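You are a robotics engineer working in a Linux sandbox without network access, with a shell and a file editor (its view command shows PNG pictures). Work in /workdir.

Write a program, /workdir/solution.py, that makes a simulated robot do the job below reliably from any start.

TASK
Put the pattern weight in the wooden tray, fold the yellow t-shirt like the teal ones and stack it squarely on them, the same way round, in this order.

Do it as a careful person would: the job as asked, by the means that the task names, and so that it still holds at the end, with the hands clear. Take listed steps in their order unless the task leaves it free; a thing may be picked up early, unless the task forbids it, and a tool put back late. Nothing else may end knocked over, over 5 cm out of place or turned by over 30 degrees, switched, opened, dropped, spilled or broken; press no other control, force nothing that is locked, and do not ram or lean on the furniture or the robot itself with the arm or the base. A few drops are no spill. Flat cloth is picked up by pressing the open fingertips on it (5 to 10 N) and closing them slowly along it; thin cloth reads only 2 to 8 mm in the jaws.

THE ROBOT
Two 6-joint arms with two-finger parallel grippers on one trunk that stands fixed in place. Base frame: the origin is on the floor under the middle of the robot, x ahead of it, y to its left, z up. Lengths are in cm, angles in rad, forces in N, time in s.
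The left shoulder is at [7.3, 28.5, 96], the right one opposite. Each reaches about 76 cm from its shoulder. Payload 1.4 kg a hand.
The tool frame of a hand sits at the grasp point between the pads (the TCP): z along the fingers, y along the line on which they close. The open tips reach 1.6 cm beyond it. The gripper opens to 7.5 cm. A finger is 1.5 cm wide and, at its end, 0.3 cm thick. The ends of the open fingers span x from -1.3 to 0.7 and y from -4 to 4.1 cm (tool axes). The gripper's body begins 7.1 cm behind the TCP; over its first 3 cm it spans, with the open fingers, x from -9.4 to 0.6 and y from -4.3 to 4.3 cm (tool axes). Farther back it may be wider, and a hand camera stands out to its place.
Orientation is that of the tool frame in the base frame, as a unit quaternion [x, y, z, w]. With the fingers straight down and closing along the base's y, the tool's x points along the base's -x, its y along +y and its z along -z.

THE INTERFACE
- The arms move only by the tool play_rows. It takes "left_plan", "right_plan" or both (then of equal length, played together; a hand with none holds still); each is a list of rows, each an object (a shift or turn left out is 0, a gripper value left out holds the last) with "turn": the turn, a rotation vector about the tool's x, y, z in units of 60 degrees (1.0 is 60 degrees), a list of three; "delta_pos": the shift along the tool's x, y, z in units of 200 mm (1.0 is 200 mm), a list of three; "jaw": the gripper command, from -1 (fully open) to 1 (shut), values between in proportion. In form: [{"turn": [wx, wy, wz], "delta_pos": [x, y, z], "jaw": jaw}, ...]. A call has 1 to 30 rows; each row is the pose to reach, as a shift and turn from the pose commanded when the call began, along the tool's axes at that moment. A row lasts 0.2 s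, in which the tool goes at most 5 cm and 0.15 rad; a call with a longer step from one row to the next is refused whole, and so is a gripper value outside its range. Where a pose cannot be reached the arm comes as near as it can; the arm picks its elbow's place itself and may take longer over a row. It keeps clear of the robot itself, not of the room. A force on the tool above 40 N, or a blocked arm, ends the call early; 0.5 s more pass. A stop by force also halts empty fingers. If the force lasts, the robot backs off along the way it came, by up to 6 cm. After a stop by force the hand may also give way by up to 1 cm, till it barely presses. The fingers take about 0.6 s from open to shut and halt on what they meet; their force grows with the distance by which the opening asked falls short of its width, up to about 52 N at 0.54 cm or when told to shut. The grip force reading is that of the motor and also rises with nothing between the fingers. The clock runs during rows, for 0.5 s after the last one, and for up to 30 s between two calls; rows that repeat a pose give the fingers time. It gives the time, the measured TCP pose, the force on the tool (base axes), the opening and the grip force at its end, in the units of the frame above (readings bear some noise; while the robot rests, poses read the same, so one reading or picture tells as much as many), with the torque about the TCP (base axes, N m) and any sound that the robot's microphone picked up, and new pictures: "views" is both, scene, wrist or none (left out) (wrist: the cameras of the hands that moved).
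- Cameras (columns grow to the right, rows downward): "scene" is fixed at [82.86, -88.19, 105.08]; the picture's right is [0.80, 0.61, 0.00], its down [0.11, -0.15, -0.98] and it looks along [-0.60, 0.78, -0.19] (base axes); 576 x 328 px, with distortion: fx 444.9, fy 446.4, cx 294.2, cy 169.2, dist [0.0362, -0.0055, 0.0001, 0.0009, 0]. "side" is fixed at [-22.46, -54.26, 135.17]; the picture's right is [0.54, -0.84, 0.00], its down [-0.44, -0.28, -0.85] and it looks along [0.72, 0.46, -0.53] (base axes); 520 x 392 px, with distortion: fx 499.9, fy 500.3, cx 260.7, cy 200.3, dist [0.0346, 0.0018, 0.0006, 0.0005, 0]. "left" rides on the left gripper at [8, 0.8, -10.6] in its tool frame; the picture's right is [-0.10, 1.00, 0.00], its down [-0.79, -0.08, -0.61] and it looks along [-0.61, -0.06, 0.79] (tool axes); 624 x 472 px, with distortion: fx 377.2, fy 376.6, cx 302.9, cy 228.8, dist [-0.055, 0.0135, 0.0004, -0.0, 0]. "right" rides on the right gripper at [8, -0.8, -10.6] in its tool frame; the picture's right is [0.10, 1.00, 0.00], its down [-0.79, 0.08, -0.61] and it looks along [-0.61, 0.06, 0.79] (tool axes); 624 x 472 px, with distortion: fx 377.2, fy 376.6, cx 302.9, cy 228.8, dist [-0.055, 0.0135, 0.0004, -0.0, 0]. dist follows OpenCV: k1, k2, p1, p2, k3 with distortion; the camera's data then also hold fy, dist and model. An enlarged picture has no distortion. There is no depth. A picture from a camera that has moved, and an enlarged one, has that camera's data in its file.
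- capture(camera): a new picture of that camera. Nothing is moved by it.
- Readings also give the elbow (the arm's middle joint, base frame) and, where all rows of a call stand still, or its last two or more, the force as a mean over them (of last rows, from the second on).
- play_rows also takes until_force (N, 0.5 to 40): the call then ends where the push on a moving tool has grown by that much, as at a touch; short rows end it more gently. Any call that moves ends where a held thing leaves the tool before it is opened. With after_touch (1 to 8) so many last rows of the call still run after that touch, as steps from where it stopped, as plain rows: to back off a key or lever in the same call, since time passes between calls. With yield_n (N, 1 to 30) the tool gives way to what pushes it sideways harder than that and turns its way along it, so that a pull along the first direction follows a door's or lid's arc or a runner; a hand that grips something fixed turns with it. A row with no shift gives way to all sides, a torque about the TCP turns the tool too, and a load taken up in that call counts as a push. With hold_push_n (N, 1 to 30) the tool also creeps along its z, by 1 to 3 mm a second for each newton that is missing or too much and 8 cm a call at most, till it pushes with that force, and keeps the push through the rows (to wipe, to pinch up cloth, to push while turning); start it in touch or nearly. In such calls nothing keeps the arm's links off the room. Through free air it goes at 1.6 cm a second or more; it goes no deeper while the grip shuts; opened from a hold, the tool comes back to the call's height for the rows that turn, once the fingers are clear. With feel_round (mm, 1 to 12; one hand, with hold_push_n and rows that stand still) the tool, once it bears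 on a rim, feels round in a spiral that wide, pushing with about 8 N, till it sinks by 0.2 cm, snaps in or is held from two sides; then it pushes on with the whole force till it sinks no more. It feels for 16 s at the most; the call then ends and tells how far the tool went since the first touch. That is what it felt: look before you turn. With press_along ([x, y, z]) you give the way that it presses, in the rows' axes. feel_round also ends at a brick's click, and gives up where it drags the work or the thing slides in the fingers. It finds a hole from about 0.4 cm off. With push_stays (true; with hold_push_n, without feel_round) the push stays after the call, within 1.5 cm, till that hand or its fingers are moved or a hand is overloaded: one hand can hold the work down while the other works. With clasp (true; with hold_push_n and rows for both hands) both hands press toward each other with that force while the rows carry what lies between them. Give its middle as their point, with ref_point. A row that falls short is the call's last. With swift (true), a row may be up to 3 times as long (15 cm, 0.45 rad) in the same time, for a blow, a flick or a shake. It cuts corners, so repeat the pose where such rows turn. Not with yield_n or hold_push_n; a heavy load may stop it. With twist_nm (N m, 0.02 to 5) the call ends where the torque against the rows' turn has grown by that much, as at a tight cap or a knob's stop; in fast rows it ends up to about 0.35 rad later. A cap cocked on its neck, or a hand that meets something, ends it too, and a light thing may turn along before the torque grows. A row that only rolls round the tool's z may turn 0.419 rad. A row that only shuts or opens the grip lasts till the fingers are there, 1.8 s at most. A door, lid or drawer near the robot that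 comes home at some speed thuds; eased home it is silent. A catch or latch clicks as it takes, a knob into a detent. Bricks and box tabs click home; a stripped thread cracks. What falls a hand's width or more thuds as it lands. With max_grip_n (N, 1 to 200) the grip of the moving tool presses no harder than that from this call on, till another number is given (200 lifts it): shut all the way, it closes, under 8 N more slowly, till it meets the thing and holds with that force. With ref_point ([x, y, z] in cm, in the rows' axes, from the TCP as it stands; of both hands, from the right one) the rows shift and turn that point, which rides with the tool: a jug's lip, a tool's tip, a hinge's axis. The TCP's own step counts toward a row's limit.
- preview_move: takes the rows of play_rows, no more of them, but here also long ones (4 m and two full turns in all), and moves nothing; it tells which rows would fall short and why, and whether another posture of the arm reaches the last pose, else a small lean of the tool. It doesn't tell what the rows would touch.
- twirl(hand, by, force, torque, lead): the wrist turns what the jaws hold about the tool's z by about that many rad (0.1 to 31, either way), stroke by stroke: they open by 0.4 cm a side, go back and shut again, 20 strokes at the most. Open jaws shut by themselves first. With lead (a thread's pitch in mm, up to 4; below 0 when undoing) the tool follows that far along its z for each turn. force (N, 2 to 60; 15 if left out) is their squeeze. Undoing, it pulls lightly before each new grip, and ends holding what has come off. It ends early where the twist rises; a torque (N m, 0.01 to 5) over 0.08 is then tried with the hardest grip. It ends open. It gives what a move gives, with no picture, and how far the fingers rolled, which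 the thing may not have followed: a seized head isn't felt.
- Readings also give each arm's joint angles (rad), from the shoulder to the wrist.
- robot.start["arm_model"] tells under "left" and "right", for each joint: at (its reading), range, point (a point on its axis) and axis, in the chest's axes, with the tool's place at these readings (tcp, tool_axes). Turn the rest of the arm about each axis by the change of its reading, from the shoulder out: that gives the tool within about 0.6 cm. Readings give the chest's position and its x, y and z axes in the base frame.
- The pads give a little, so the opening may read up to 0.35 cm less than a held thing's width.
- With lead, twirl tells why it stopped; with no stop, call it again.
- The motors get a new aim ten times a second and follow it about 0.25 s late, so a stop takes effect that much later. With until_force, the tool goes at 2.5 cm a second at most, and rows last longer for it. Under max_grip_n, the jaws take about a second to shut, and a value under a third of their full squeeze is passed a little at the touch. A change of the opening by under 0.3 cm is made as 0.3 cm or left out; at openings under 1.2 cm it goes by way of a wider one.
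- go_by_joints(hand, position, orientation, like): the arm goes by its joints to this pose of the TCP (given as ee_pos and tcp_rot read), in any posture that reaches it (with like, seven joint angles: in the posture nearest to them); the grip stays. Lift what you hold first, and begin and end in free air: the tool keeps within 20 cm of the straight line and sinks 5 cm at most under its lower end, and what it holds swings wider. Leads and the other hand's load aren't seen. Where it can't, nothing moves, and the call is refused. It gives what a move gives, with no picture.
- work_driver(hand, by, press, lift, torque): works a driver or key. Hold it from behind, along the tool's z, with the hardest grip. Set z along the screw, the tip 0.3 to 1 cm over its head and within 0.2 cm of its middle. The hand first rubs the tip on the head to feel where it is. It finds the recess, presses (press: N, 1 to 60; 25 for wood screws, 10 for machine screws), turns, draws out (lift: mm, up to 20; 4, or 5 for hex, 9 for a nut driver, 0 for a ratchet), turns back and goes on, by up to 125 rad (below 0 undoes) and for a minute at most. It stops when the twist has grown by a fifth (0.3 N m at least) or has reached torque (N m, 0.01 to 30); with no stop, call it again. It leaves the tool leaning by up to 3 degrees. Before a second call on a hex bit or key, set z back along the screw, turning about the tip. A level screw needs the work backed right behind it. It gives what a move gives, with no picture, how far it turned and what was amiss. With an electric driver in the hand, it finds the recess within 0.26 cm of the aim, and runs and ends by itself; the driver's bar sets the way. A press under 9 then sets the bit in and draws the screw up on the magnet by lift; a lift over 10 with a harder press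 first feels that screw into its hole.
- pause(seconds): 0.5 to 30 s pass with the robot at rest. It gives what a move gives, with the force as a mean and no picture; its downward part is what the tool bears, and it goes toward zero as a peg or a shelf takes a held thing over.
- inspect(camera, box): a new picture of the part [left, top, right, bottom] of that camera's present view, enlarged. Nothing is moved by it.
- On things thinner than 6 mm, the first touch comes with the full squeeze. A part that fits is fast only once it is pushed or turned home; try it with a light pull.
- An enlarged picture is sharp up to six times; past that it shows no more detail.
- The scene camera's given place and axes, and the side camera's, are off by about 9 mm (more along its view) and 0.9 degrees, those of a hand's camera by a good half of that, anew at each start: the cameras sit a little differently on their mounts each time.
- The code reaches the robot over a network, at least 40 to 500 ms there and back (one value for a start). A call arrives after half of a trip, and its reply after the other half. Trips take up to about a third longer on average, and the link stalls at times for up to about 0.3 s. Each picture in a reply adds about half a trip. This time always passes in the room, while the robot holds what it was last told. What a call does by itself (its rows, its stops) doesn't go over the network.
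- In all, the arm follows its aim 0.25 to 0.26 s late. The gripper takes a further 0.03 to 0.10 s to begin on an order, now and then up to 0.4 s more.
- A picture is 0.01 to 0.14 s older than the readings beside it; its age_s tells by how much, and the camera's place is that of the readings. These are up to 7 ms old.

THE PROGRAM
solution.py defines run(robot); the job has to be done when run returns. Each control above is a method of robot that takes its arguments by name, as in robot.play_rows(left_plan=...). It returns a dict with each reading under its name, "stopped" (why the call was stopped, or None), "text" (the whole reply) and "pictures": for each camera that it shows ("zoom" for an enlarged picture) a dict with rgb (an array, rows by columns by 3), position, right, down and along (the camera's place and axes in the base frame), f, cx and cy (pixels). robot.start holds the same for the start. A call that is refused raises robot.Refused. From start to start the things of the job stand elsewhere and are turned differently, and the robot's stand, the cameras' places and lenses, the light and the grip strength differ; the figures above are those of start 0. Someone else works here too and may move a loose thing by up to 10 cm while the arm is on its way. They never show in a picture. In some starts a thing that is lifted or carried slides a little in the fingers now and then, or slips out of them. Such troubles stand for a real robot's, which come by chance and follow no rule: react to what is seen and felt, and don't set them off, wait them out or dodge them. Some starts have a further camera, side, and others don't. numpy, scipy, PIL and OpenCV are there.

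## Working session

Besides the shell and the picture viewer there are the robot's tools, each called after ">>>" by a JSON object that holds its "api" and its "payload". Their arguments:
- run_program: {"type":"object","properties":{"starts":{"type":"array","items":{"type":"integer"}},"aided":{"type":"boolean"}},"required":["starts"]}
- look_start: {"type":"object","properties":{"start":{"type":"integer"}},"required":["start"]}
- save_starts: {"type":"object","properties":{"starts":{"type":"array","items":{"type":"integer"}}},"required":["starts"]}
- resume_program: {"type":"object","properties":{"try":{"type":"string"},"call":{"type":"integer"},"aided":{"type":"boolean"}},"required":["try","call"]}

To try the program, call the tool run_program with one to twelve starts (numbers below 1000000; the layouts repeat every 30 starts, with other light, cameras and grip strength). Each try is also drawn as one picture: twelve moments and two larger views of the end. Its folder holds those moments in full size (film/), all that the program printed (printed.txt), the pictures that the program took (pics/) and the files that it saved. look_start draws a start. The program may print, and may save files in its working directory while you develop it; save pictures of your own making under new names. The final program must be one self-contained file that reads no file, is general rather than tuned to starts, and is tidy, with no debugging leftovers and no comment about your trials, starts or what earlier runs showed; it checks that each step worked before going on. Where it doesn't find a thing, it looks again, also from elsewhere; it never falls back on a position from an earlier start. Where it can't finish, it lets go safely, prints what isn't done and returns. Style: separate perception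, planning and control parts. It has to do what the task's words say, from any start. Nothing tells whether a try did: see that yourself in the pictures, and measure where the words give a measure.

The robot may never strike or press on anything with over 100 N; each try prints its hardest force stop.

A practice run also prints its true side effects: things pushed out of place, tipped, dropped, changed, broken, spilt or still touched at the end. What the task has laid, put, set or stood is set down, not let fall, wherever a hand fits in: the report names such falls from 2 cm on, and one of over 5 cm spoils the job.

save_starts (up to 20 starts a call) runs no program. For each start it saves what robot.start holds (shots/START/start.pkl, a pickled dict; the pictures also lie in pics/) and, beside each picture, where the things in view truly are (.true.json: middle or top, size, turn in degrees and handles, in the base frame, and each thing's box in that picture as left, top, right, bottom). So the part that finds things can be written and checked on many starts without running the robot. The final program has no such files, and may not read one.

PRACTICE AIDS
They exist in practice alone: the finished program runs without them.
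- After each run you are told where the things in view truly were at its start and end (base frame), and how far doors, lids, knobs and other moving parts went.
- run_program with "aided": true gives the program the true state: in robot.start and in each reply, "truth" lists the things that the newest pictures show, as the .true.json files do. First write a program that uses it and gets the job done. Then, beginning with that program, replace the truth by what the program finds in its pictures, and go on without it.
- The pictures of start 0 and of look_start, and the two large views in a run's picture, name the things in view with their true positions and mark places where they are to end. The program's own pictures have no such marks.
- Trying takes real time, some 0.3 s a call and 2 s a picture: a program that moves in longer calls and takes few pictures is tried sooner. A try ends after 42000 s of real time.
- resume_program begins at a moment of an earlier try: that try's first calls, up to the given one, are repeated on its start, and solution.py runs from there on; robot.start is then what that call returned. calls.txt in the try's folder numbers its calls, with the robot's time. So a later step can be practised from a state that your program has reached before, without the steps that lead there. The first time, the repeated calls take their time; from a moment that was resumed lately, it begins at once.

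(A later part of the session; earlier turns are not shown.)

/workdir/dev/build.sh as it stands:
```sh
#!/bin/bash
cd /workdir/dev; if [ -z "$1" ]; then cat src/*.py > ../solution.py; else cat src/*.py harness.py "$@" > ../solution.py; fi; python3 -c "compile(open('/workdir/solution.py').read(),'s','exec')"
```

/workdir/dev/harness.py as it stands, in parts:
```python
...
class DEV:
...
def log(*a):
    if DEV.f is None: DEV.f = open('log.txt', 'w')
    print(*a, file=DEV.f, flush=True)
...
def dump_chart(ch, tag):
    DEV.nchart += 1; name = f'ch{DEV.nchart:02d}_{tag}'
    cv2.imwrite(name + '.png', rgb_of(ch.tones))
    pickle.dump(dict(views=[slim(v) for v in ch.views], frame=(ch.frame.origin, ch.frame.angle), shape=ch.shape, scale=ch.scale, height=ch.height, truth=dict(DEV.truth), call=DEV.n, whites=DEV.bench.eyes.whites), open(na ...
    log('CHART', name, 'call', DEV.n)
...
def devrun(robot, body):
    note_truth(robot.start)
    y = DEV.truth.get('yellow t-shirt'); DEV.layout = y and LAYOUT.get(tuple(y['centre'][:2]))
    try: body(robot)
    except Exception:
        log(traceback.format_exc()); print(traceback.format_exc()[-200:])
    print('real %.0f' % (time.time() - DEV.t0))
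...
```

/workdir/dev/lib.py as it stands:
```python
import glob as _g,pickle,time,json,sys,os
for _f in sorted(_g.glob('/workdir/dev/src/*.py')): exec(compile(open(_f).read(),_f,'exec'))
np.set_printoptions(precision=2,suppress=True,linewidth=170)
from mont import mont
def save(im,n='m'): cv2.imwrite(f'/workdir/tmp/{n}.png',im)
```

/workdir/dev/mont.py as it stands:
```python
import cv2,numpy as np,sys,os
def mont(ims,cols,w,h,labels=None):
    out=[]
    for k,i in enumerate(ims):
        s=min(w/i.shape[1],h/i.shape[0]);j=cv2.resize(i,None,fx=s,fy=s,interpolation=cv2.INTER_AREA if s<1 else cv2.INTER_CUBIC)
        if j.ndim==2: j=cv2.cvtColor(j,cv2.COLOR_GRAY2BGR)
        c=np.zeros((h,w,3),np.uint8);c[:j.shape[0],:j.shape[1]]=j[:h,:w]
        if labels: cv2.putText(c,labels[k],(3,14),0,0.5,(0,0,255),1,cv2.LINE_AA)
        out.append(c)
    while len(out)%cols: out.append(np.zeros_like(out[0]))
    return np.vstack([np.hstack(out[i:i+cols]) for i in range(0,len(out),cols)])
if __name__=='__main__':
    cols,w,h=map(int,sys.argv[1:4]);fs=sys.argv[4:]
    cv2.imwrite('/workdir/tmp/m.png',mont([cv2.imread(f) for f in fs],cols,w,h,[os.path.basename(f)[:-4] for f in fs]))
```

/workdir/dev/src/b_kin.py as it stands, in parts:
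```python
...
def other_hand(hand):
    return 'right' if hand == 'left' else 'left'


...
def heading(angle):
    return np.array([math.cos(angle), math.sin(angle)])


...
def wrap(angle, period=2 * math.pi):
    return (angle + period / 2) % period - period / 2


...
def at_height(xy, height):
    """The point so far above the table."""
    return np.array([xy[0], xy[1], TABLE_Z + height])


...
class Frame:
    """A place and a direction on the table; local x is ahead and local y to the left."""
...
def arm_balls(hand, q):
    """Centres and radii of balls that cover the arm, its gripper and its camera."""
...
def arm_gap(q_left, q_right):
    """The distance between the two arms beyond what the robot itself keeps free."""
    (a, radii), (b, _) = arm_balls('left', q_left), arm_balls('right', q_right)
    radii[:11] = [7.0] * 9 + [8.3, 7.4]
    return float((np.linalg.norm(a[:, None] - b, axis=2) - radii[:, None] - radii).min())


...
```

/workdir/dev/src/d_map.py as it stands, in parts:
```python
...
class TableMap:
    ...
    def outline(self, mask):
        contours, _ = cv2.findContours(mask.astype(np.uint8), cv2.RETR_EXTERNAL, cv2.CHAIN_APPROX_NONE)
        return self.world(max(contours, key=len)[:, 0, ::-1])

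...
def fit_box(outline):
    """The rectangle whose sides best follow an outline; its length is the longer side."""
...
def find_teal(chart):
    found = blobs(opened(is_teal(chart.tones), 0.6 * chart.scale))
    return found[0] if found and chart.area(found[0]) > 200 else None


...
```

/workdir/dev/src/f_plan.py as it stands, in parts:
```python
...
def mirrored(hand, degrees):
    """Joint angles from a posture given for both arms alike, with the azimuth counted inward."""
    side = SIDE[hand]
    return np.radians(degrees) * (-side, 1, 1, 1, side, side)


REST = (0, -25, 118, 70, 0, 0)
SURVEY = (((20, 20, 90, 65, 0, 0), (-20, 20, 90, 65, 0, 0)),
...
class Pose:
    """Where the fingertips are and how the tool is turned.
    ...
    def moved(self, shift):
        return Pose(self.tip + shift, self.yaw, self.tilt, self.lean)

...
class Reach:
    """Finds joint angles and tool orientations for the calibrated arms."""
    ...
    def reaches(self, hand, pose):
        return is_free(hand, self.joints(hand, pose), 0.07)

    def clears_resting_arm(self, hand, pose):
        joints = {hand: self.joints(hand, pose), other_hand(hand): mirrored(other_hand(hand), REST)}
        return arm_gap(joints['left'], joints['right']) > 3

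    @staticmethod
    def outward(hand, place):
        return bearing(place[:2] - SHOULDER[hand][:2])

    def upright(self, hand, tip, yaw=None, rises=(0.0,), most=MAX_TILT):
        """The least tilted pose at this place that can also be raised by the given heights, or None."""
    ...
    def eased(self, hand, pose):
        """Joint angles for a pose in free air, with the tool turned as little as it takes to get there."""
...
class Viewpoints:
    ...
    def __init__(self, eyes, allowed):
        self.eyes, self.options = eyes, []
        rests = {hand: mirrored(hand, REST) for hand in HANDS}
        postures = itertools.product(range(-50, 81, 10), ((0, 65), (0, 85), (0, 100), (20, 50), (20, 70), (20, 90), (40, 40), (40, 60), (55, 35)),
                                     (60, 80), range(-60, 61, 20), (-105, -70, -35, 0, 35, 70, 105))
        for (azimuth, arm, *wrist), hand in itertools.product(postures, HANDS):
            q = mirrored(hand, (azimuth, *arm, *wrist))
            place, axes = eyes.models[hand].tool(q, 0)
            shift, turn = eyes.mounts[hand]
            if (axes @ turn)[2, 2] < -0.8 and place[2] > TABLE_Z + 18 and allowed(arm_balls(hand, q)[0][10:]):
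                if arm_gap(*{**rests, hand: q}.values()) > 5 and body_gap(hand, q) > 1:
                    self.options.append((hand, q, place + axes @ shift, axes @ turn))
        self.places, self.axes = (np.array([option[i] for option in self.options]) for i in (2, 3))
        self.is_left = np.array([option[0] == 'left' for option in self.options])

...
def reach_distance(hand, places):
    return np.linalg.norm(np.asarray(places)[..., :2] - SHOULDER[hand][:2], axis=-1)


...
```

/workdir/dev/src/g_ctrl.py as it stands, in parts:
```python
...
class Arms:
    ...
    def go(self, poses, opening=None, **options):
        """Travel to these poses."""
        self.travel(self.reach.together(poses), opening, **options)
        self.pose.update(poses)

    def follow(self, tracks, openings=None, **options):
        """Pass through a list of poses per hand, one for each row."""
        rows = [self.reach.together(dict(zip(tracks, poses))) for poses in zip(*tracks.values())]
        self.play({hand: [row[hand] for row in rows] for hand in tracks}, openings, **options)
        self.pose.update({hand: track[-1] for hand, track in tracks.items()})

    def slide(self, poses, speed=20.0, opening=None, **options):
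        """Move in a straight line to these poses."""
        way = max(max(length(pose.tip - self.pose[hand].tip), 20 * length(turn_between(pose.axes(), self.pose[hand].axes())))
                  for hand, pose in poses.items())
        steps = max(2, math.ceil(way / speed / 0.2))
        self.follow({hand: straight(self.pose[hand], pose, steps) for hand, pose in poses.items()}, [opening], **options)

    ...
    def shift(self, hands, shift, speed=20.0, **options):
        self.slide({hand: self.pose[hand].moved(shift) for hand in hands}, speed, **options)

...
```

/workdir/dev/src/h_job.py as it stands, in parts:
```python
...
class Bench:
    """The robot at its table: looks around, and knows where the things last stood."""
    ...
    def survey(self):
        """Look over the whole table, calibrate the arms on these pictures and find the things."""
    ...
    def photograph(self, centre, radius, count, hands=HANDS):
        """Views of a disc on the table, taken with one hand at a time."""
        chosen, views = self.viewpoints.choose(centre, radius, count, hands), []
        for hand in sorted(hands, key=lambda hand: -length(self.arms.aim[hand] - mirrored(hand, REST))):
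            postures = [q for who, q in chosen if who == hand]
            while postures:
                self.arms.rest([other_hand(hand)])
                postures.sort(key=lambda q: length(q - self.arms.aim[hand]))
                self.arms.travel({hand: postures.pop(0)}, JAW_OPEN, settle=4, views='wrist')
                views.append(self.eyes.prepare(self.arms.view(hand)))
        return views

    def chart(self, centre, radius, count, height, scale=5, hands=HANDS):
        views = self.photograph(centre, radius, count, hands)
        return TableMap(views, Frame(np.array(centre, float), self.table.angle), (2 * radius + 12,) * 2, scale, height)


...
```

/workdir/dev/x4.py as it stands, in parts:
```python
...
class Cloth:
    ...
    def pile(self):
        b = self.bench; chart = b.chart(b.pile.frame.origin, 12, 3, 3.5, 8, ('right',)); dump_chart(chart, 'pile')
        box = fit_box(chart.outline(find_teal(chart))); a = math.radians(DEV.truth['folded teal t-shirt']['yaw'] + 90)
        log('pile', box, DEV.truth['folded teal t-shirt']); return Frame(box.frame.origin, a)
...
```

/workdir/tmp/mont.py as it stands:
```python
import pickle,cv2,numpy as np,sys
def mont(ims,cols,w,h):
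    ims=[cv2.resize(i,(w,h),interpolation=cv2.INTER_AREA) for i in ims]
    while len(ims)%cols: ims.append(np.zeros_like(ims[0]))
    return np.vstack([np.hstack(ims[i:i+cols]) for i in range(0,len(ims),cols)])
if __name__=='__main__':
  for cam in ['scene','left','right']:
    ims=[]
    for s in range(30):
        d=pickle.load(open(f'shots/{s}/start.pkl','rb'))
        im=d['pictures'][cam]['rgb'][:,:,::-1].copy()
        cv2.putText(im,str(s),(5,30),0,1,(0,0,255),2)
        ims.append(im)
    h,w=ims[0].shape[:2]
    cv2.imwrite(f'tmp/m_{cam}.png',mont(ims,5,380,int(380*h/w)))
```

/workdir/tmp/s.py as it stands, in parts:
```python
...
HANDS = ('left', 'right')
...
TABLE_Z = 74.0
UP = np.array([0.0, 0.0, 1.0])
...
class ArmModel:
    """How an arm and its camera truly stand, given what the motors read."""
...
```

View /workdir/tmp/m.png

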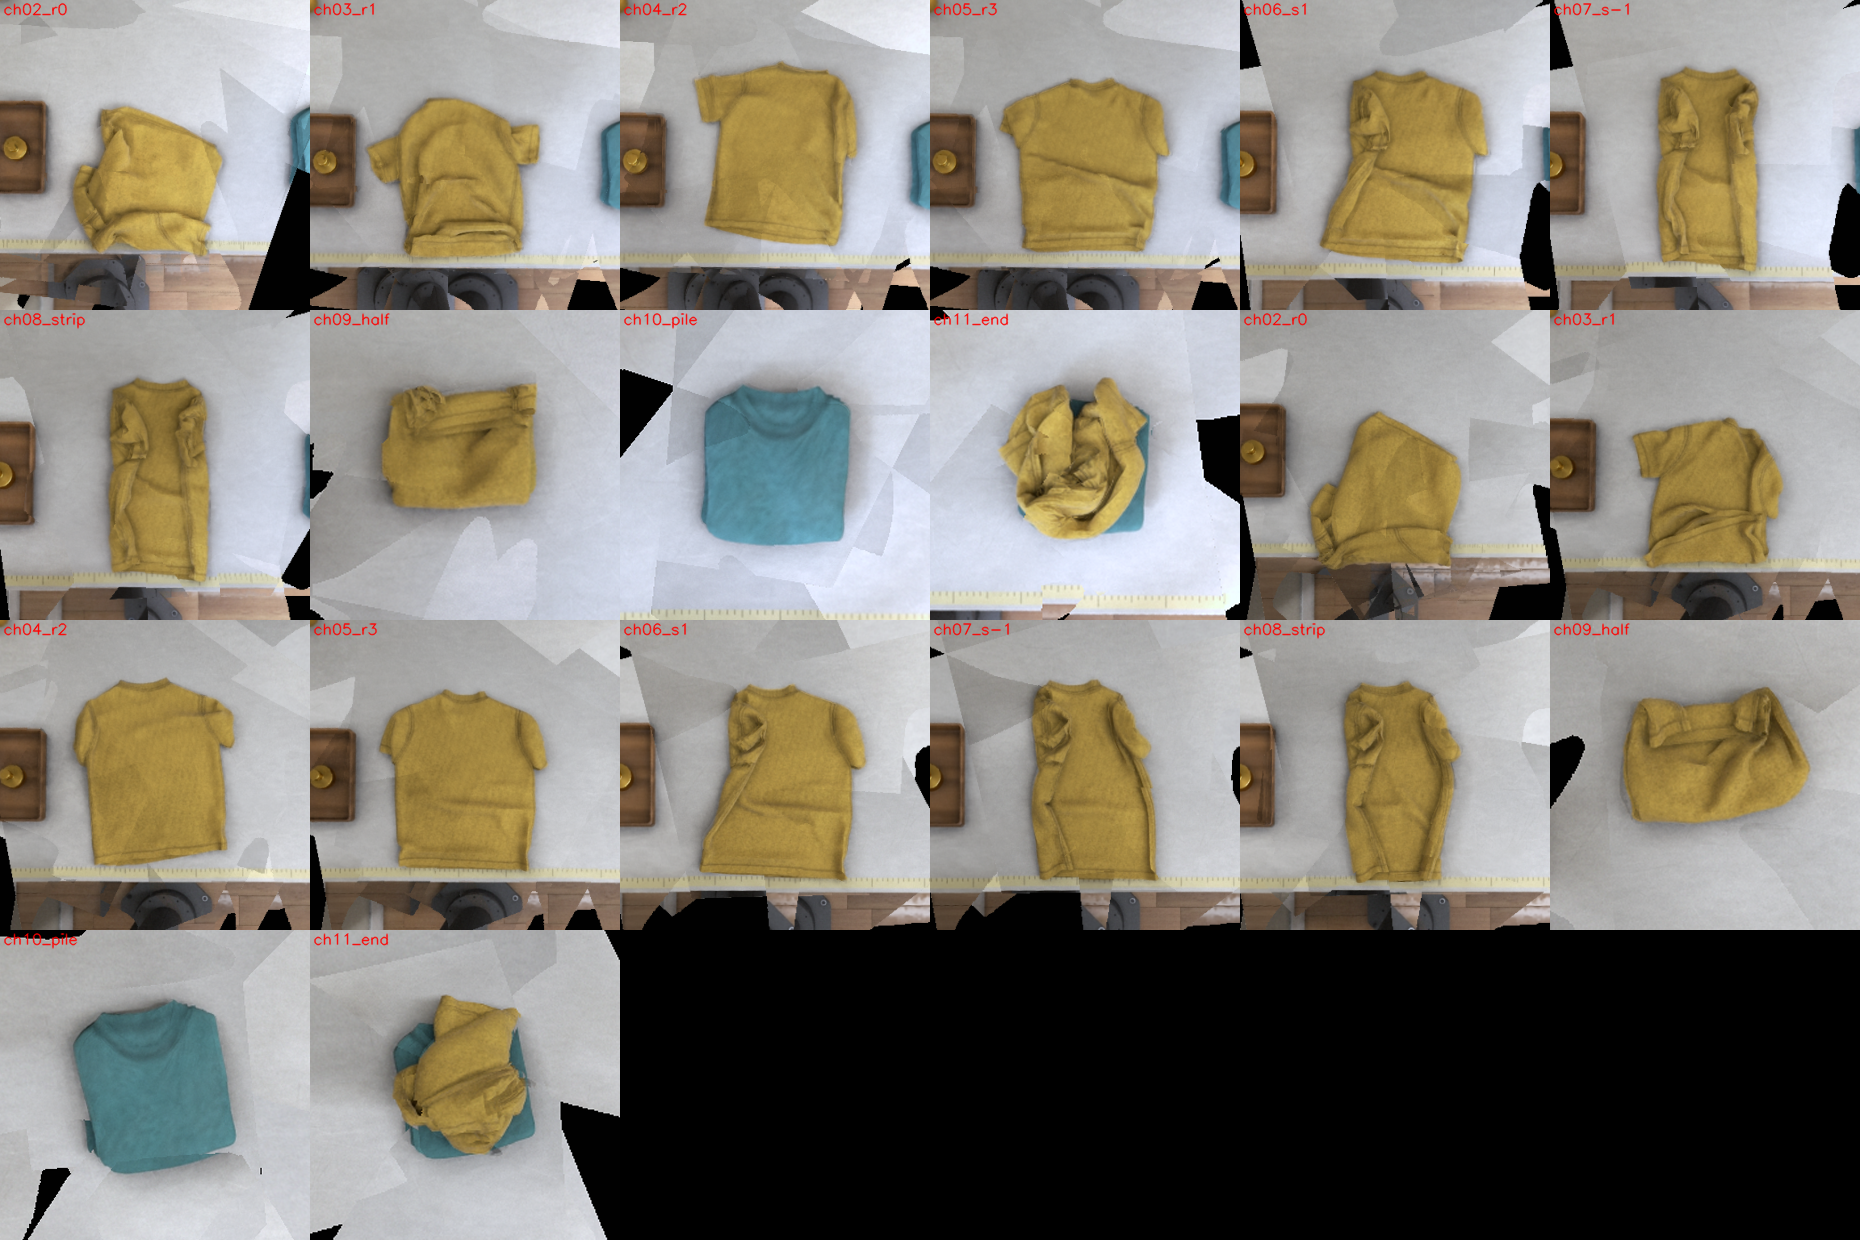

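```bash
cd /workdir/dev; python3 mont.py 8 232 232 $(ls ../runs/015_start6/ch*.png | grep -v 'heap\|pile' ) $(ls ../runs/015_start15/ch*.png | grep -v 'heap\|pile') $(ls ../runs/015_start16/ch*.png | grep -v 'heap\|pile') $(ls ../runs/015_start25/ch*.png ../runs/015_start14/ch*.png | grep -v 'heap\|pile'); cp ../tmp/m.png ../tmp/m2.png; for k in 6 11; do grep -A9 CARRY ../runs/015_start$k/log.txt | cut -c1-170; done
```

```text
CARRY -217.92672714364846 [ 57.  -42.6] [ 42.1 -31.8]
PINCH {'right': (array([36.4, -0.6]), 92, 0)}
119 t320 +3.9 R928 pinch/go/travel |r [36.4 -0.5  7.1] e[-0.   0.   0.1] F[-1  0  1] w3.99 
120 t322 +2.4 R941 carry/pinch/follow |r [36.7 -0.3  0.2] e[0.3 0.3 1.2] F[-1  1  6] w3.99 
121 t324 +1.6 R958 carry/pinch/follow |r [36.6 -0.4  0.2] e[0.2 0.1 1.2] F[1 1 7] w0.42 
122 t327 +2.9 R982 carry/glide/follow |r [22.8 -0.9 24.3] e[ 0.4  0.1 -0.3] F[-1 -5 -3] w0.38 
123 t332 +5.0 R1015 carry/glide/follow |r [ 57.  -42.2  24.3] e[ 0.   0.4 -0.3] F[-3  1 -1] w0.38 
124 t336 +3.8 R1044 carry/glide/follow |r [ 42.5 -31.7   5.2] e[0.4 0.1 0. ] F[ 4 -1 -1] w0.38 
125 t337 +1.2 R1055 carry/release/jaws |r [ 42.1 -31.4   5.1] e[ 0.1  0.3 -0.1] F[4 0 0] w3.46 
126 t338 +1.3 R1064 shift/slide/follow |r [ 43.  -31.7  15.6] e[1.  0.1 0.4] F[0 0 0] w3.46 
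CARRY 176.55462120548523 [ 58.4 -43.2] [ 39.9 -42.8]
PINCH {'right': (array([52.4, -6.9]), -88, 0)}
170 t429 +2.3 R1162 pinch/go/travel |r [52.3 -6.7  7.2] e[-0.1  0.2  0.2] F[-8 -3  0] w4.02 
171 t431 +2.2 R1172 carry/pinch/follow |r [52.4 -6.6 -0.3] e[-0.   0.2  0.7] F[-3 -1  3] w4.02 
172 t433 +1.6 R1188 carry/pinch/follow |r [52.7 -6.5 -0.3] e[0.3 0.4 0.7] F[-1 -1  2] w0.49 
173 t436 +3.3 R1218 carry/glide/follow |r [66.3 -6.3 23.1] e[-0.1 -0.  -1.5] F[-5 -4 -3] w0.46 
174 t440 +3.9 R1249 carry/glide/follow |r [ 58.2 -43.1  24.8] e[-0.2  0.   0.2] F[ 2 -3  1] w0.43 
175 t443 +3.1 R1282 carry/glide/follow |r [ 40.8 -42.9   5.2] e[ 0.9 -0.1  0. ] F[ 5 -1  0] w0.43 
176 t444 +1.0 R1291 carry/release/jaws |r [ 40.5 -43.1   5.2] e[ 0.6 -0.3 -0. ] F[ 3 -1  0] w3.51 
177 t446 +1.2 R1300 shift/slide/follow |r [ 40.2 -42.6  15.8] e[0.3 0.2 0.6] F[-1  0 -1] w3.54 
```

View /workdir/tmp/m2.png

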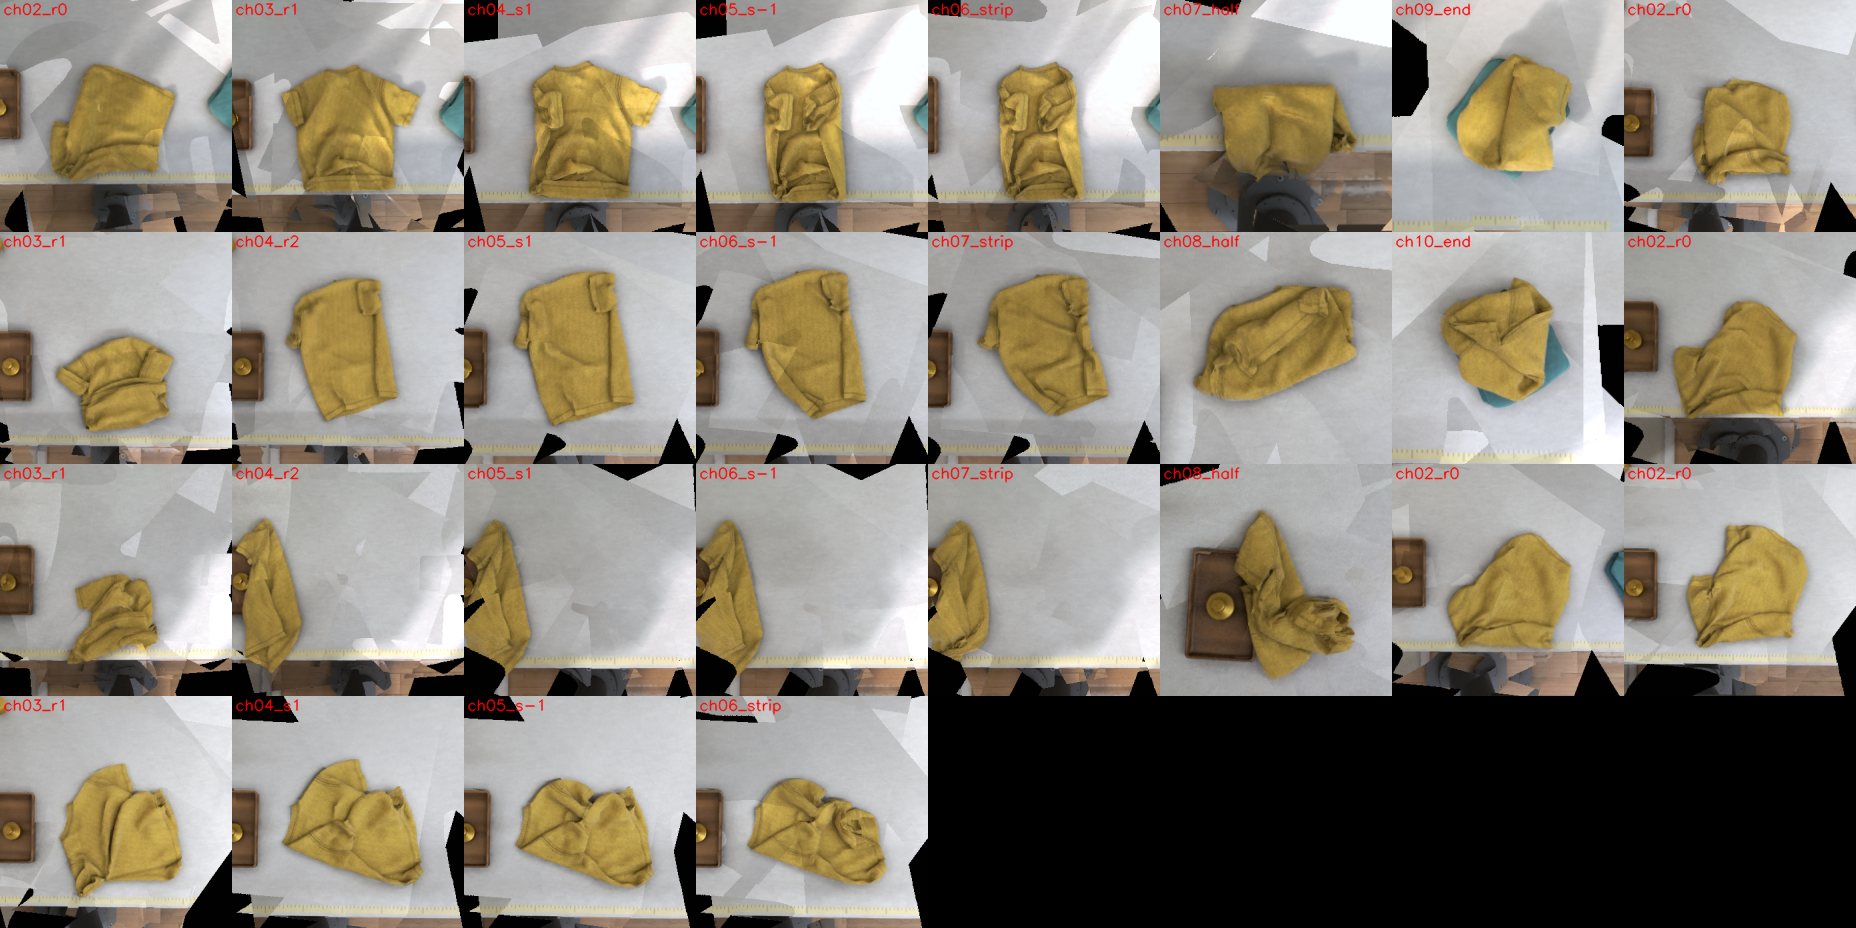

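```bash
cd /workdir/dev; ls ../runs/015_start11/pics | tail -22 | grep png; python3 - <<'EOF'
import cv2,glob
from mont import mont
fs=[]
for k,ns in ((11,(173,174)),(6,(122,123))):
    for n in ns: fs+= [f for f in sorted(glob.glob(f'../runs/015_start{k}/pics/{n:03d}_*.png')) if 'left' not in f]
print(fs)
cv2.imwrite('../tmp/m.png',mont([cv2.imread(f) for f in fs],3,600,400,[f[-22:] for f in fs]))
EOF
```

```text
206_right.png
207_right.png
210_right.png
211_right.png
211_scene.png
212_right.png
212_scene.png
214_right.png
216_right.png
217_right.png
218_right.png
['../runs/015_start11/pics/174_right.png']
```

View /workdir/tmp/m.png

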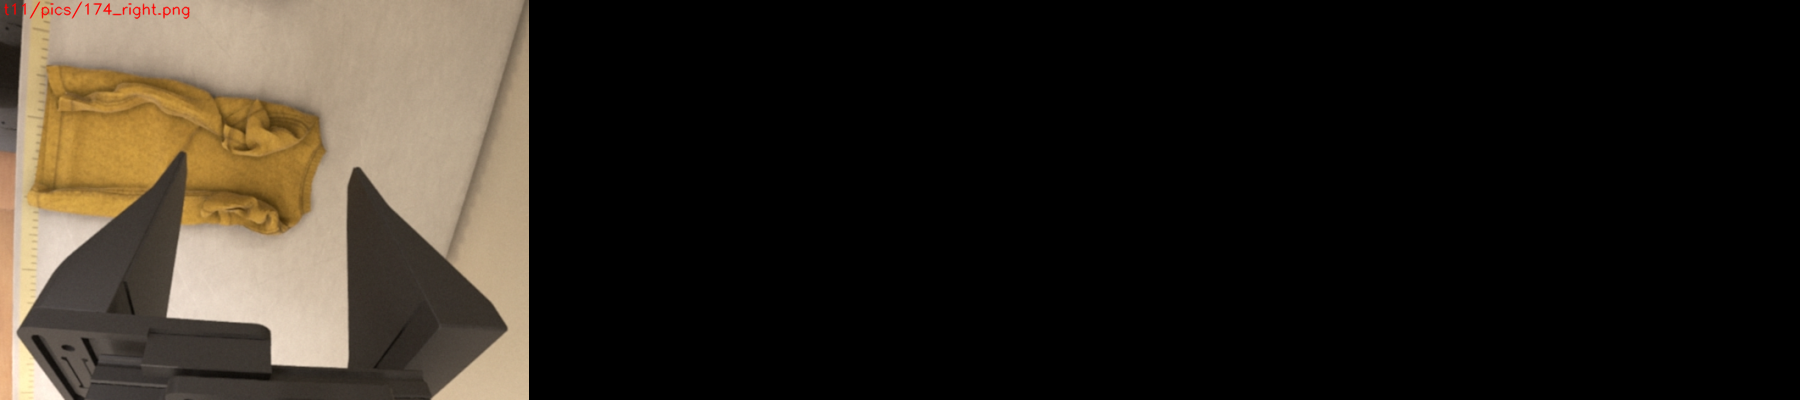

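```bash
cd /workdir/dev; python3 - <<'EOF'
import cv2,glob
from mont import mont
ims=[];L=[]
for k in (11,6,26):
    sc=sorted(glob.glob(f'../runs/015_start{k}/pics/*_scene.png'))[-2:]
    for f in sc:
        ims+=[cv2.imread(f),cv2.imread(f.replace('scene','right'))];L+=[f[-22:]]*2
cv2.imwrite('../tmp/m.png',mont(ims,4,470,330,L))
EOF
```

```text
(no output)
```

View /workdir/tmp/m.png

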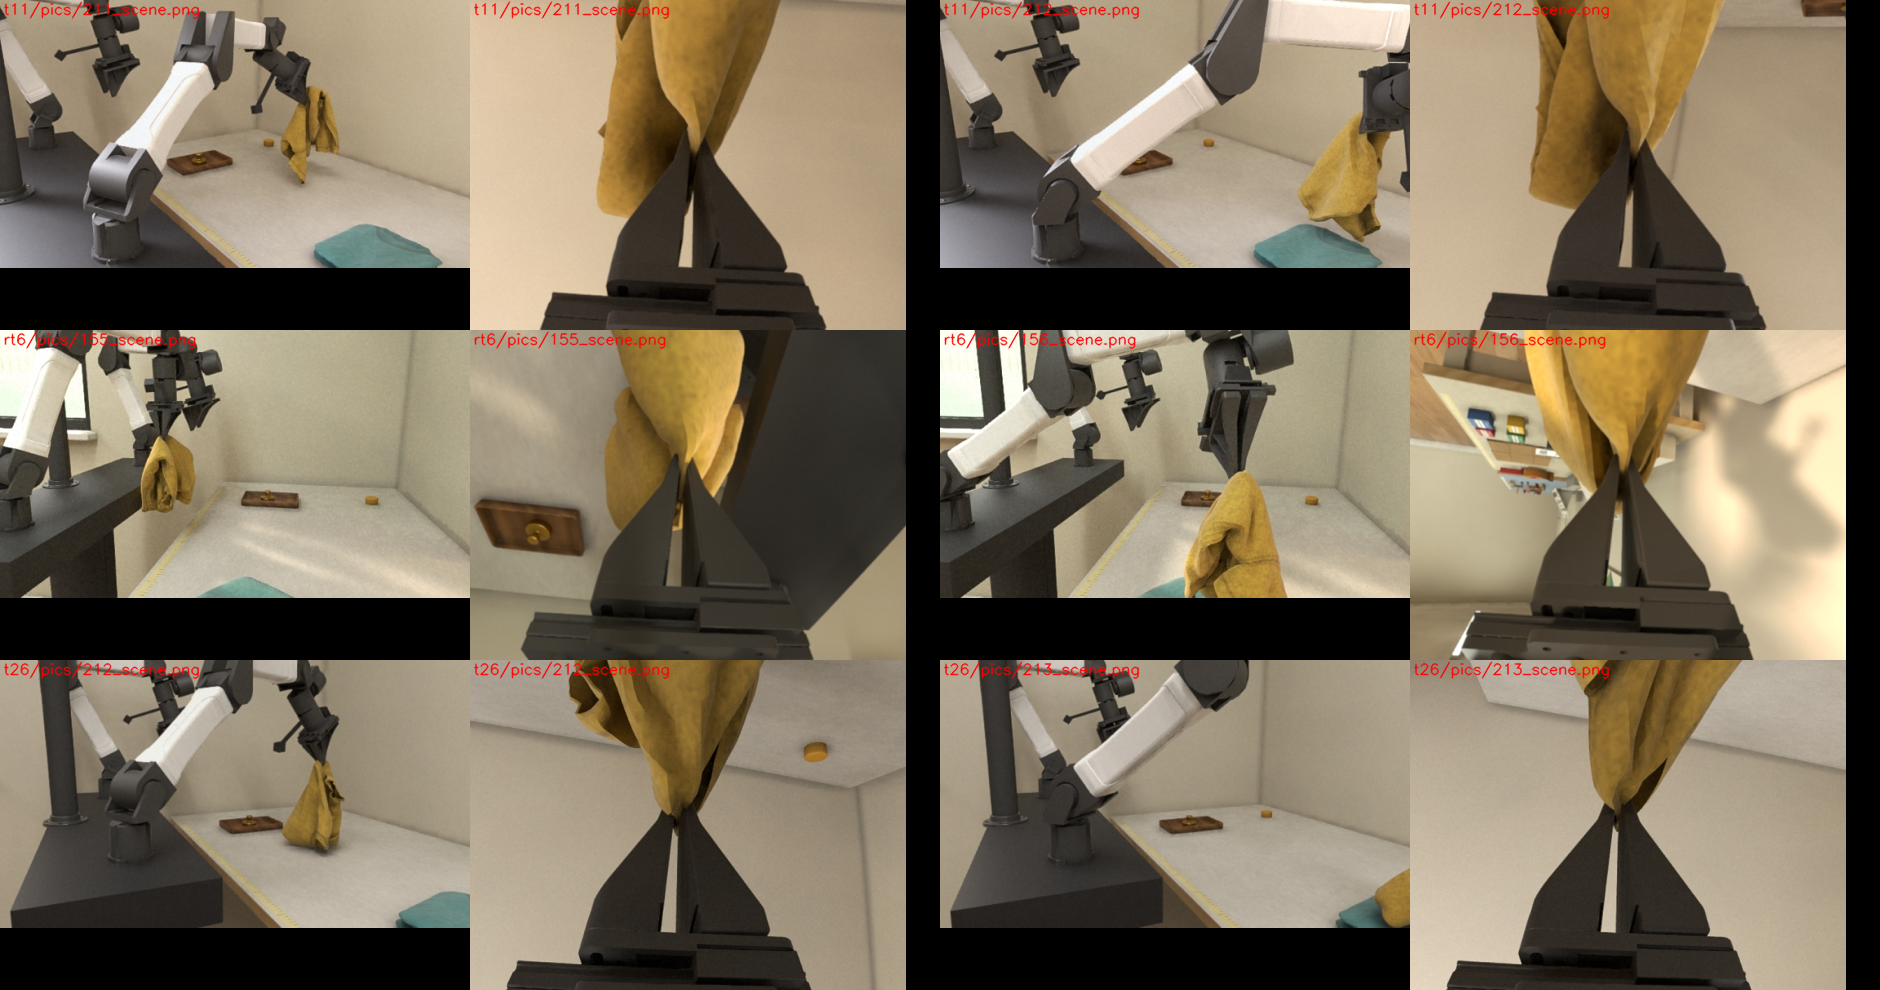

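```bash
cd /workdir/dev; cat > t6.py <<'EOF'
from lib import *
R=Reach({h:ArmModel(h) for h in HANDS})
np.set_printoptions(precision=1,suppress=True,linewidth=200)
for tip in [(28.4,-13.2,12.3),(30.8,-20.9,13.7),(31.3,-20,14.5)]:
    p=R.upright('left',at_height(tip[:2],tip[2]),rises=(-12,-7))
    q=R.eased('left',p)
    for rest in (REST,(-35,-25,118,70,0,0)):
        r=mirrored('right',rest)
        (a,ra),(b,rb)=arm_balls('left',q),arm_balls('right',r)
        D=np.linalg.norm(a[:,None]-b,axis=2);i,j=np.unravel_index(D.argmin(),D.shape)
        print(tip,round(p.tilt,2),round(arm_gap(q,r),1),i,j,a[i],b[j],D.min().round(1))
print(arm_balls('right',mirrored('right',REST))[0])
EOF
python3 t6.py; grep -B3 -A12 Traceback ../runs/015_start14/log.txt | grep -v '^    ' | cut -c1-200;  grep -B2 -A12 Traceback ../runs/015_start25/log.txt | grep -v '^    ' | cut -c1-200; cat ../runs/015_start11/calls.txt | sed -n '158,170p' | cut -c1-150; grep CHART ../runs/015_start11/log.txt
```

```text
(28.4, -13.2, 12.3) 0.04 1.5 10 14 [ 29.5 -15.3 104.9] [ 26.3 -28.  109.3] 13.8
(28.4, -13.2, 12.3) 0.04 11.9 15 0 [ 28.1 -17.   96.3] [  7.6 -31.1  96. ] 24.9
(30.8, -20.9, 13.7) 0.36 0.5 15 11 [ 28.9 -21.6  98.3] [ 24.3 -30.  100.8] 9.9
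(30.8, -20.9, 13.7) 0.36 11.4 15 11 [ 28.9 -21.6  98.3] [ 21.  -40.5 100.8] 20.6
(31.3, -20, 14.5) 0.34 1.0 15 11 [ 29.5 -20.9  99.1] [ 24.3 -30.  100.8] 10.6
(31.3, -20, 14.5) 0.34 11.8 15 11 [ 29.5 -20.9  99.1] [ 21.  -40.5 100.8] 21.4
[[  8.  -30.   96. ]
 [  5.2 -30.  102. ]
 [  2.4 -30.  108. ]
 [ -0.4 -30.  113.9]
 [ -3.2 -30.  119.9]
 [  1.8 -30.  120.9]
 [  6.8 -30.  121.8]
 [ 11.7 -30.  122.8]
 [ 16.7 -30.  123.7]
 [ 21.6 -30.  124.6]
 [ 23.8 -30.  117.6]
 [ 24.3 -30.  100.8]
 [ 24.7 -30.  104.6]
 [ 26.  -30.  110.3]
 [ 26.3 -28.  109.3]
 [ 26.3 -32.  109.3]
 [ 19.  -30.  111.3]
 [ 13.6 -30.  108.6]]
LOOK r0 (0.65, 3.5) area 754 score 35 Frame(origin=array([ 53.6, -20.8]), angle=np.float64(2.443460952792061))
PINCH {'left': (array([ 58.8, -12.1]), -39, 44), 'right': (array([ 36.3, -18.2]), 105, 0)}
71 t171 +2.5 R300 pinch/go/travel |r [ 36.  -18.3   5.9] e[-0.3 -0.1 -0.1] F[0 1 1] w4.00 
Traceback (most recent call last):
  File "solution.py", line 1388, in devrun
  File "solution.py", line 1535, in body
  File "solution.py", line 1433, in relay
  File "solution.py", line 1417, in pinch
  File "solution.py", line 1088, in go
strip [ 3.6 39.3] Box(frame=Frame(origin=array([43. , -8.1]), angle=np.float64(1.252057616492156)), size=array([33.1, 18.6]))
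PINCH {'left': (array([ 32.3, -20.1]), -96, 23), 'right': (array([ 44.7, -21.4]), 84, 0)}
Traceback (most recent call last):
  File "solution.py", line 1388, in devrun
  File "solution.py", line 1543, in body
  File "solution.py", line 1493, in half_over
  File "solution.py", line 1417, in pinch
  File "solution.py", line 1088, in go
158 392.5 s play_rows
159 396.3 s play_rows
160 401.8 s play_rows
161 403.4 s play_rows
162 406.1 s play_rows
163 408.9 s play_rows
164 411.9 s play_rows
165 415.5 s play_rows
166 417.6 s play_rows
167 420.9 s play_rows
168 424.6 s play_rows
169 426.9 s play_rows
170 429.2 s play_rows
CHART ch01_heap call 53
CHART ch02_r0 call 68
CHART ch03_r1 call 83
CHART ch04_r2 call 99
CHART ch05_r3 call 114
CHART ch06_s1 call 125
CHART ch07_s-1 call 143
CHART ch08_strip call 155
CHART ch09_half call 166
CHART ch10_pile call 169
CHART ch11_end call 180
```

```bash
cd /workdir/dev; grep -n "REST" src/*.py | cut -c1-170; python3 - <<'EOF'
import re,glob
for f in glob.glob('src/*.py'):
    s=open(f).read()
    s=s.replace("REST = (0, -25, 118, 70, 0, 0)","REST = {'left': mirrored('left', (0, -25, 118, 70, 0, 0)), 'right': mirrored('right', (-28, -25, 118, 70, 0, 0))}")
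    s=s.replace("mirrored(other_hand(hand), REST)","REST[other_hand(hand)]").replace("        rests = {hand: mirrored(hand, REST) for hand in HANDS}\n","").replace("{**rests, hand: q}","{**REST, hand: q}").replace("mirrored(hand, REST)","REST[hand]")
    s=s.replace("joints['right']) > 3\n","joints['right']) > 5\n")
    open(f,'w').write(s)
EOF
cat > x6.py <<'EOF'
def teal():
    return ' '.join('%s(%.1f %.1f %.0f)' % (k[-1], *t['centre'][:2], t['yaw'] + 90) for k, t in sorted(DEV.truth.items()) if 'teal' in k)
def push_pose(R, place, direction, face, tilt, most_w):
    yaw = direction + (math.pi if face > 0 else 0); t = -tilt * face
    yaw = R.outward('right', place) + wrap(yaw - R.outward('right', place))
    for lean in sorted(np.arange(-1.0, 1.0, 0.03), key=abs):
        p = Pose(at_height(place, 0.5), yaw, t, lean)
        if R.reaches('right', p) and R.reaches('right', p.moved(7 * UP)): return p
def stroke(b, F, half, s, dist, turn, P):
    arms, R = b.arms, b.reach; d0 = F.angle + s * math.pi / 2
    n = int(dist / 1.0); c = F.origin.copy(); tr = []; a = d0
    face = P['face'] if s > 0 else P.get('back', -1)
    tilt = P['tilt'] if face > 0 else 0.4
    off = half + (0.7 if face > 0 else 1.3)
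    pts = [(c - (off + k) * heading(a), a) for k in (2.5, 1.6, 0.8)]
    for i in range(n + 1):
        pts.append((c - off * heading(a), a)); c = c + heading(a + turn / n / 2); a += turn / n
    tr = [push_pose(R, p, a, face, tilt, P['w']) for p, a in pts]
    if any(t is None for t in tr): log('NOREACH', [t is None for t in tr]); tr = [t for t in tr if t]
    leans = ndimage.uniform_filter1d([t.lean for t in tr], 3, mode='nearest')
    ws = [min(P['w'], P['dz'] / max(abs(math.sin(l)), 1e-3)) for l in leans]; w = min(ws)
    for t, l in zip(tr, leans): t.lean = l; t.tip[2] = TABLE_Z + 0.4 + w / 2 * abs(math.sin(l))
    log('PUSH', s, 'w %.1f' % w, 'leans', leans[[0, -1]], 'r', reach_distance('right', tr[0].tip), 'expect', pts[-1][0] + off * heading(pts[-1][1]), round(math.degrees(pts[-1][1] - s * math.pi / 2)))
    arms.go({'right': tr[0].moved(7 * UP)}, w, settle=1); arms.slide({'right': tr[0]}, 12, views='wrist')
    for k in range(0, len(tr), 10):
        arms.follow({'right': tr[k:k + 10]}, views='wrist'); log('   ', teal())
    arms.shift(['right'], np.append(-1.5 * heading(pts[-1][1]), 0), 8, views='both'); arms.shift(['right'], 8 * UP, 20)
    return pts[-1][0] + off * heading(pts[-1][1])
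def see(b, c):
    ch = b.chart(c, 12, 3, 3.6, 8, ('right',)); dump_chart(ch, 'pile'); box = fit_box(ch.outline(find_teal(ch)))
    a = math.radians(DEV.truth['folded teal t-shirt']['yaw'] + 90); a += wrap(box.frame.angle - a, math.pi / 2)
    log('SEE', box.frame.origin, round(math.degrees(a)), box.size, teal()); return Frame(box.frame.origin, a)
VAR = {k: i for i, k in enumerate((7, 11, 14, 16, 19, 25, 26, 0))}
PS = [dict(turn=-0.5), dict(), dict(face=-1, turn=-0.5), dict(tilt=0.15, turn=-0.6), dict(w=0.5), dict(tilt=0.15), dict(dz=2.5), dict(face=-1)]
def body(robot):
    k = int(os.environ.get('K', VAR.get(DEV.layout, 0))); P = {**dict(face=1, tilt=0.0, w=7.5, dz=1.3, turn=0.0), **PS[k]}; log(P)
    b = Bench(robot); b.survey(); F = see(b, b.pile.frame.origin); t0 = teal()
    c = stroke(b, F, 9.0, 1, 15, P['turn'], P); F = see(b, c); t1 = teal()
    c = stroke(b, F, 9.0, -1, 15, -P['turn'], P); F = see(b, c); print(t0, '>', t1, '>', teal()); b.arms.rest()
def run(robot): devrun(robot, body)
EOF
./build.sh x6.py; for kv in "0 7" "7 0" "3 6"; do set -- $kv; K=$1 python3 fake.py $2 | tail -3; grep -E 'PUSH|NOREACH' ../tmp/fake/log.txt; done
```

```text
src/d_map.py:104:        free = cv2.remap(view.free.astype(np.uint8), pixels, None, cv2.INTER_NEAREST)
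src/f_plan.py:21:REST = (0, -25, 118, 70, 0, 0)
src/f_plan.py:77:        joints = {hand: self.joints(hand, pose), other_hand(hand): mirrored(other_hand(hand), REST)}
src/f_plan.py:169:        rests = {hand: mirrored(hand, REST) for hand in HANDS}
src/g_ctrl.py:165:        goals = {hand: mirrored(hand, REST) for hand in hands}
src/h_job.py:60:        for hand in sorted(hands, key=lambda hand: -length(self.arms.aim[hand] - mirrored(hand, REST))):

real 8
7 61.600000000000016
PUSH 1 w 7.5 leans [-0. -0.] r 47.49637165673179 expect [ 30.8 -34.5] 11
t(55.7 -61.7 -26) 0(55.9 -61.5 -29) > t(55.7 -61.7 -26) 0(55.9 -61.5 -29) > t(55.7 -61.7 -26) 0(55.9 -61.5 -29)
real 8
0 85.4
PUSH 1 w 3.1 leans [0.4 0.3] r 60.361950155841065 expect [ 62.6 -46. ] -26
PUSH -1 w 4.9 leans [-0.3 -0.2] r 56.889174307686325 expect [ 49.1 -70.8] -25

real 8
6 84.8
NOREACH [False, False, False, False, False, False, False, False, False, False, False, True, True, True, True, True, True, True, True]
PUSH 1 w 3.2 leans [-0.   0.4] r 39.02982423561106 expect [ 61.2 -27.9] -72
PUSH -1 w 1.6 leans [-1. -0.] r 51.43003319054225 expect [ 45.6 -50.5] 0
```

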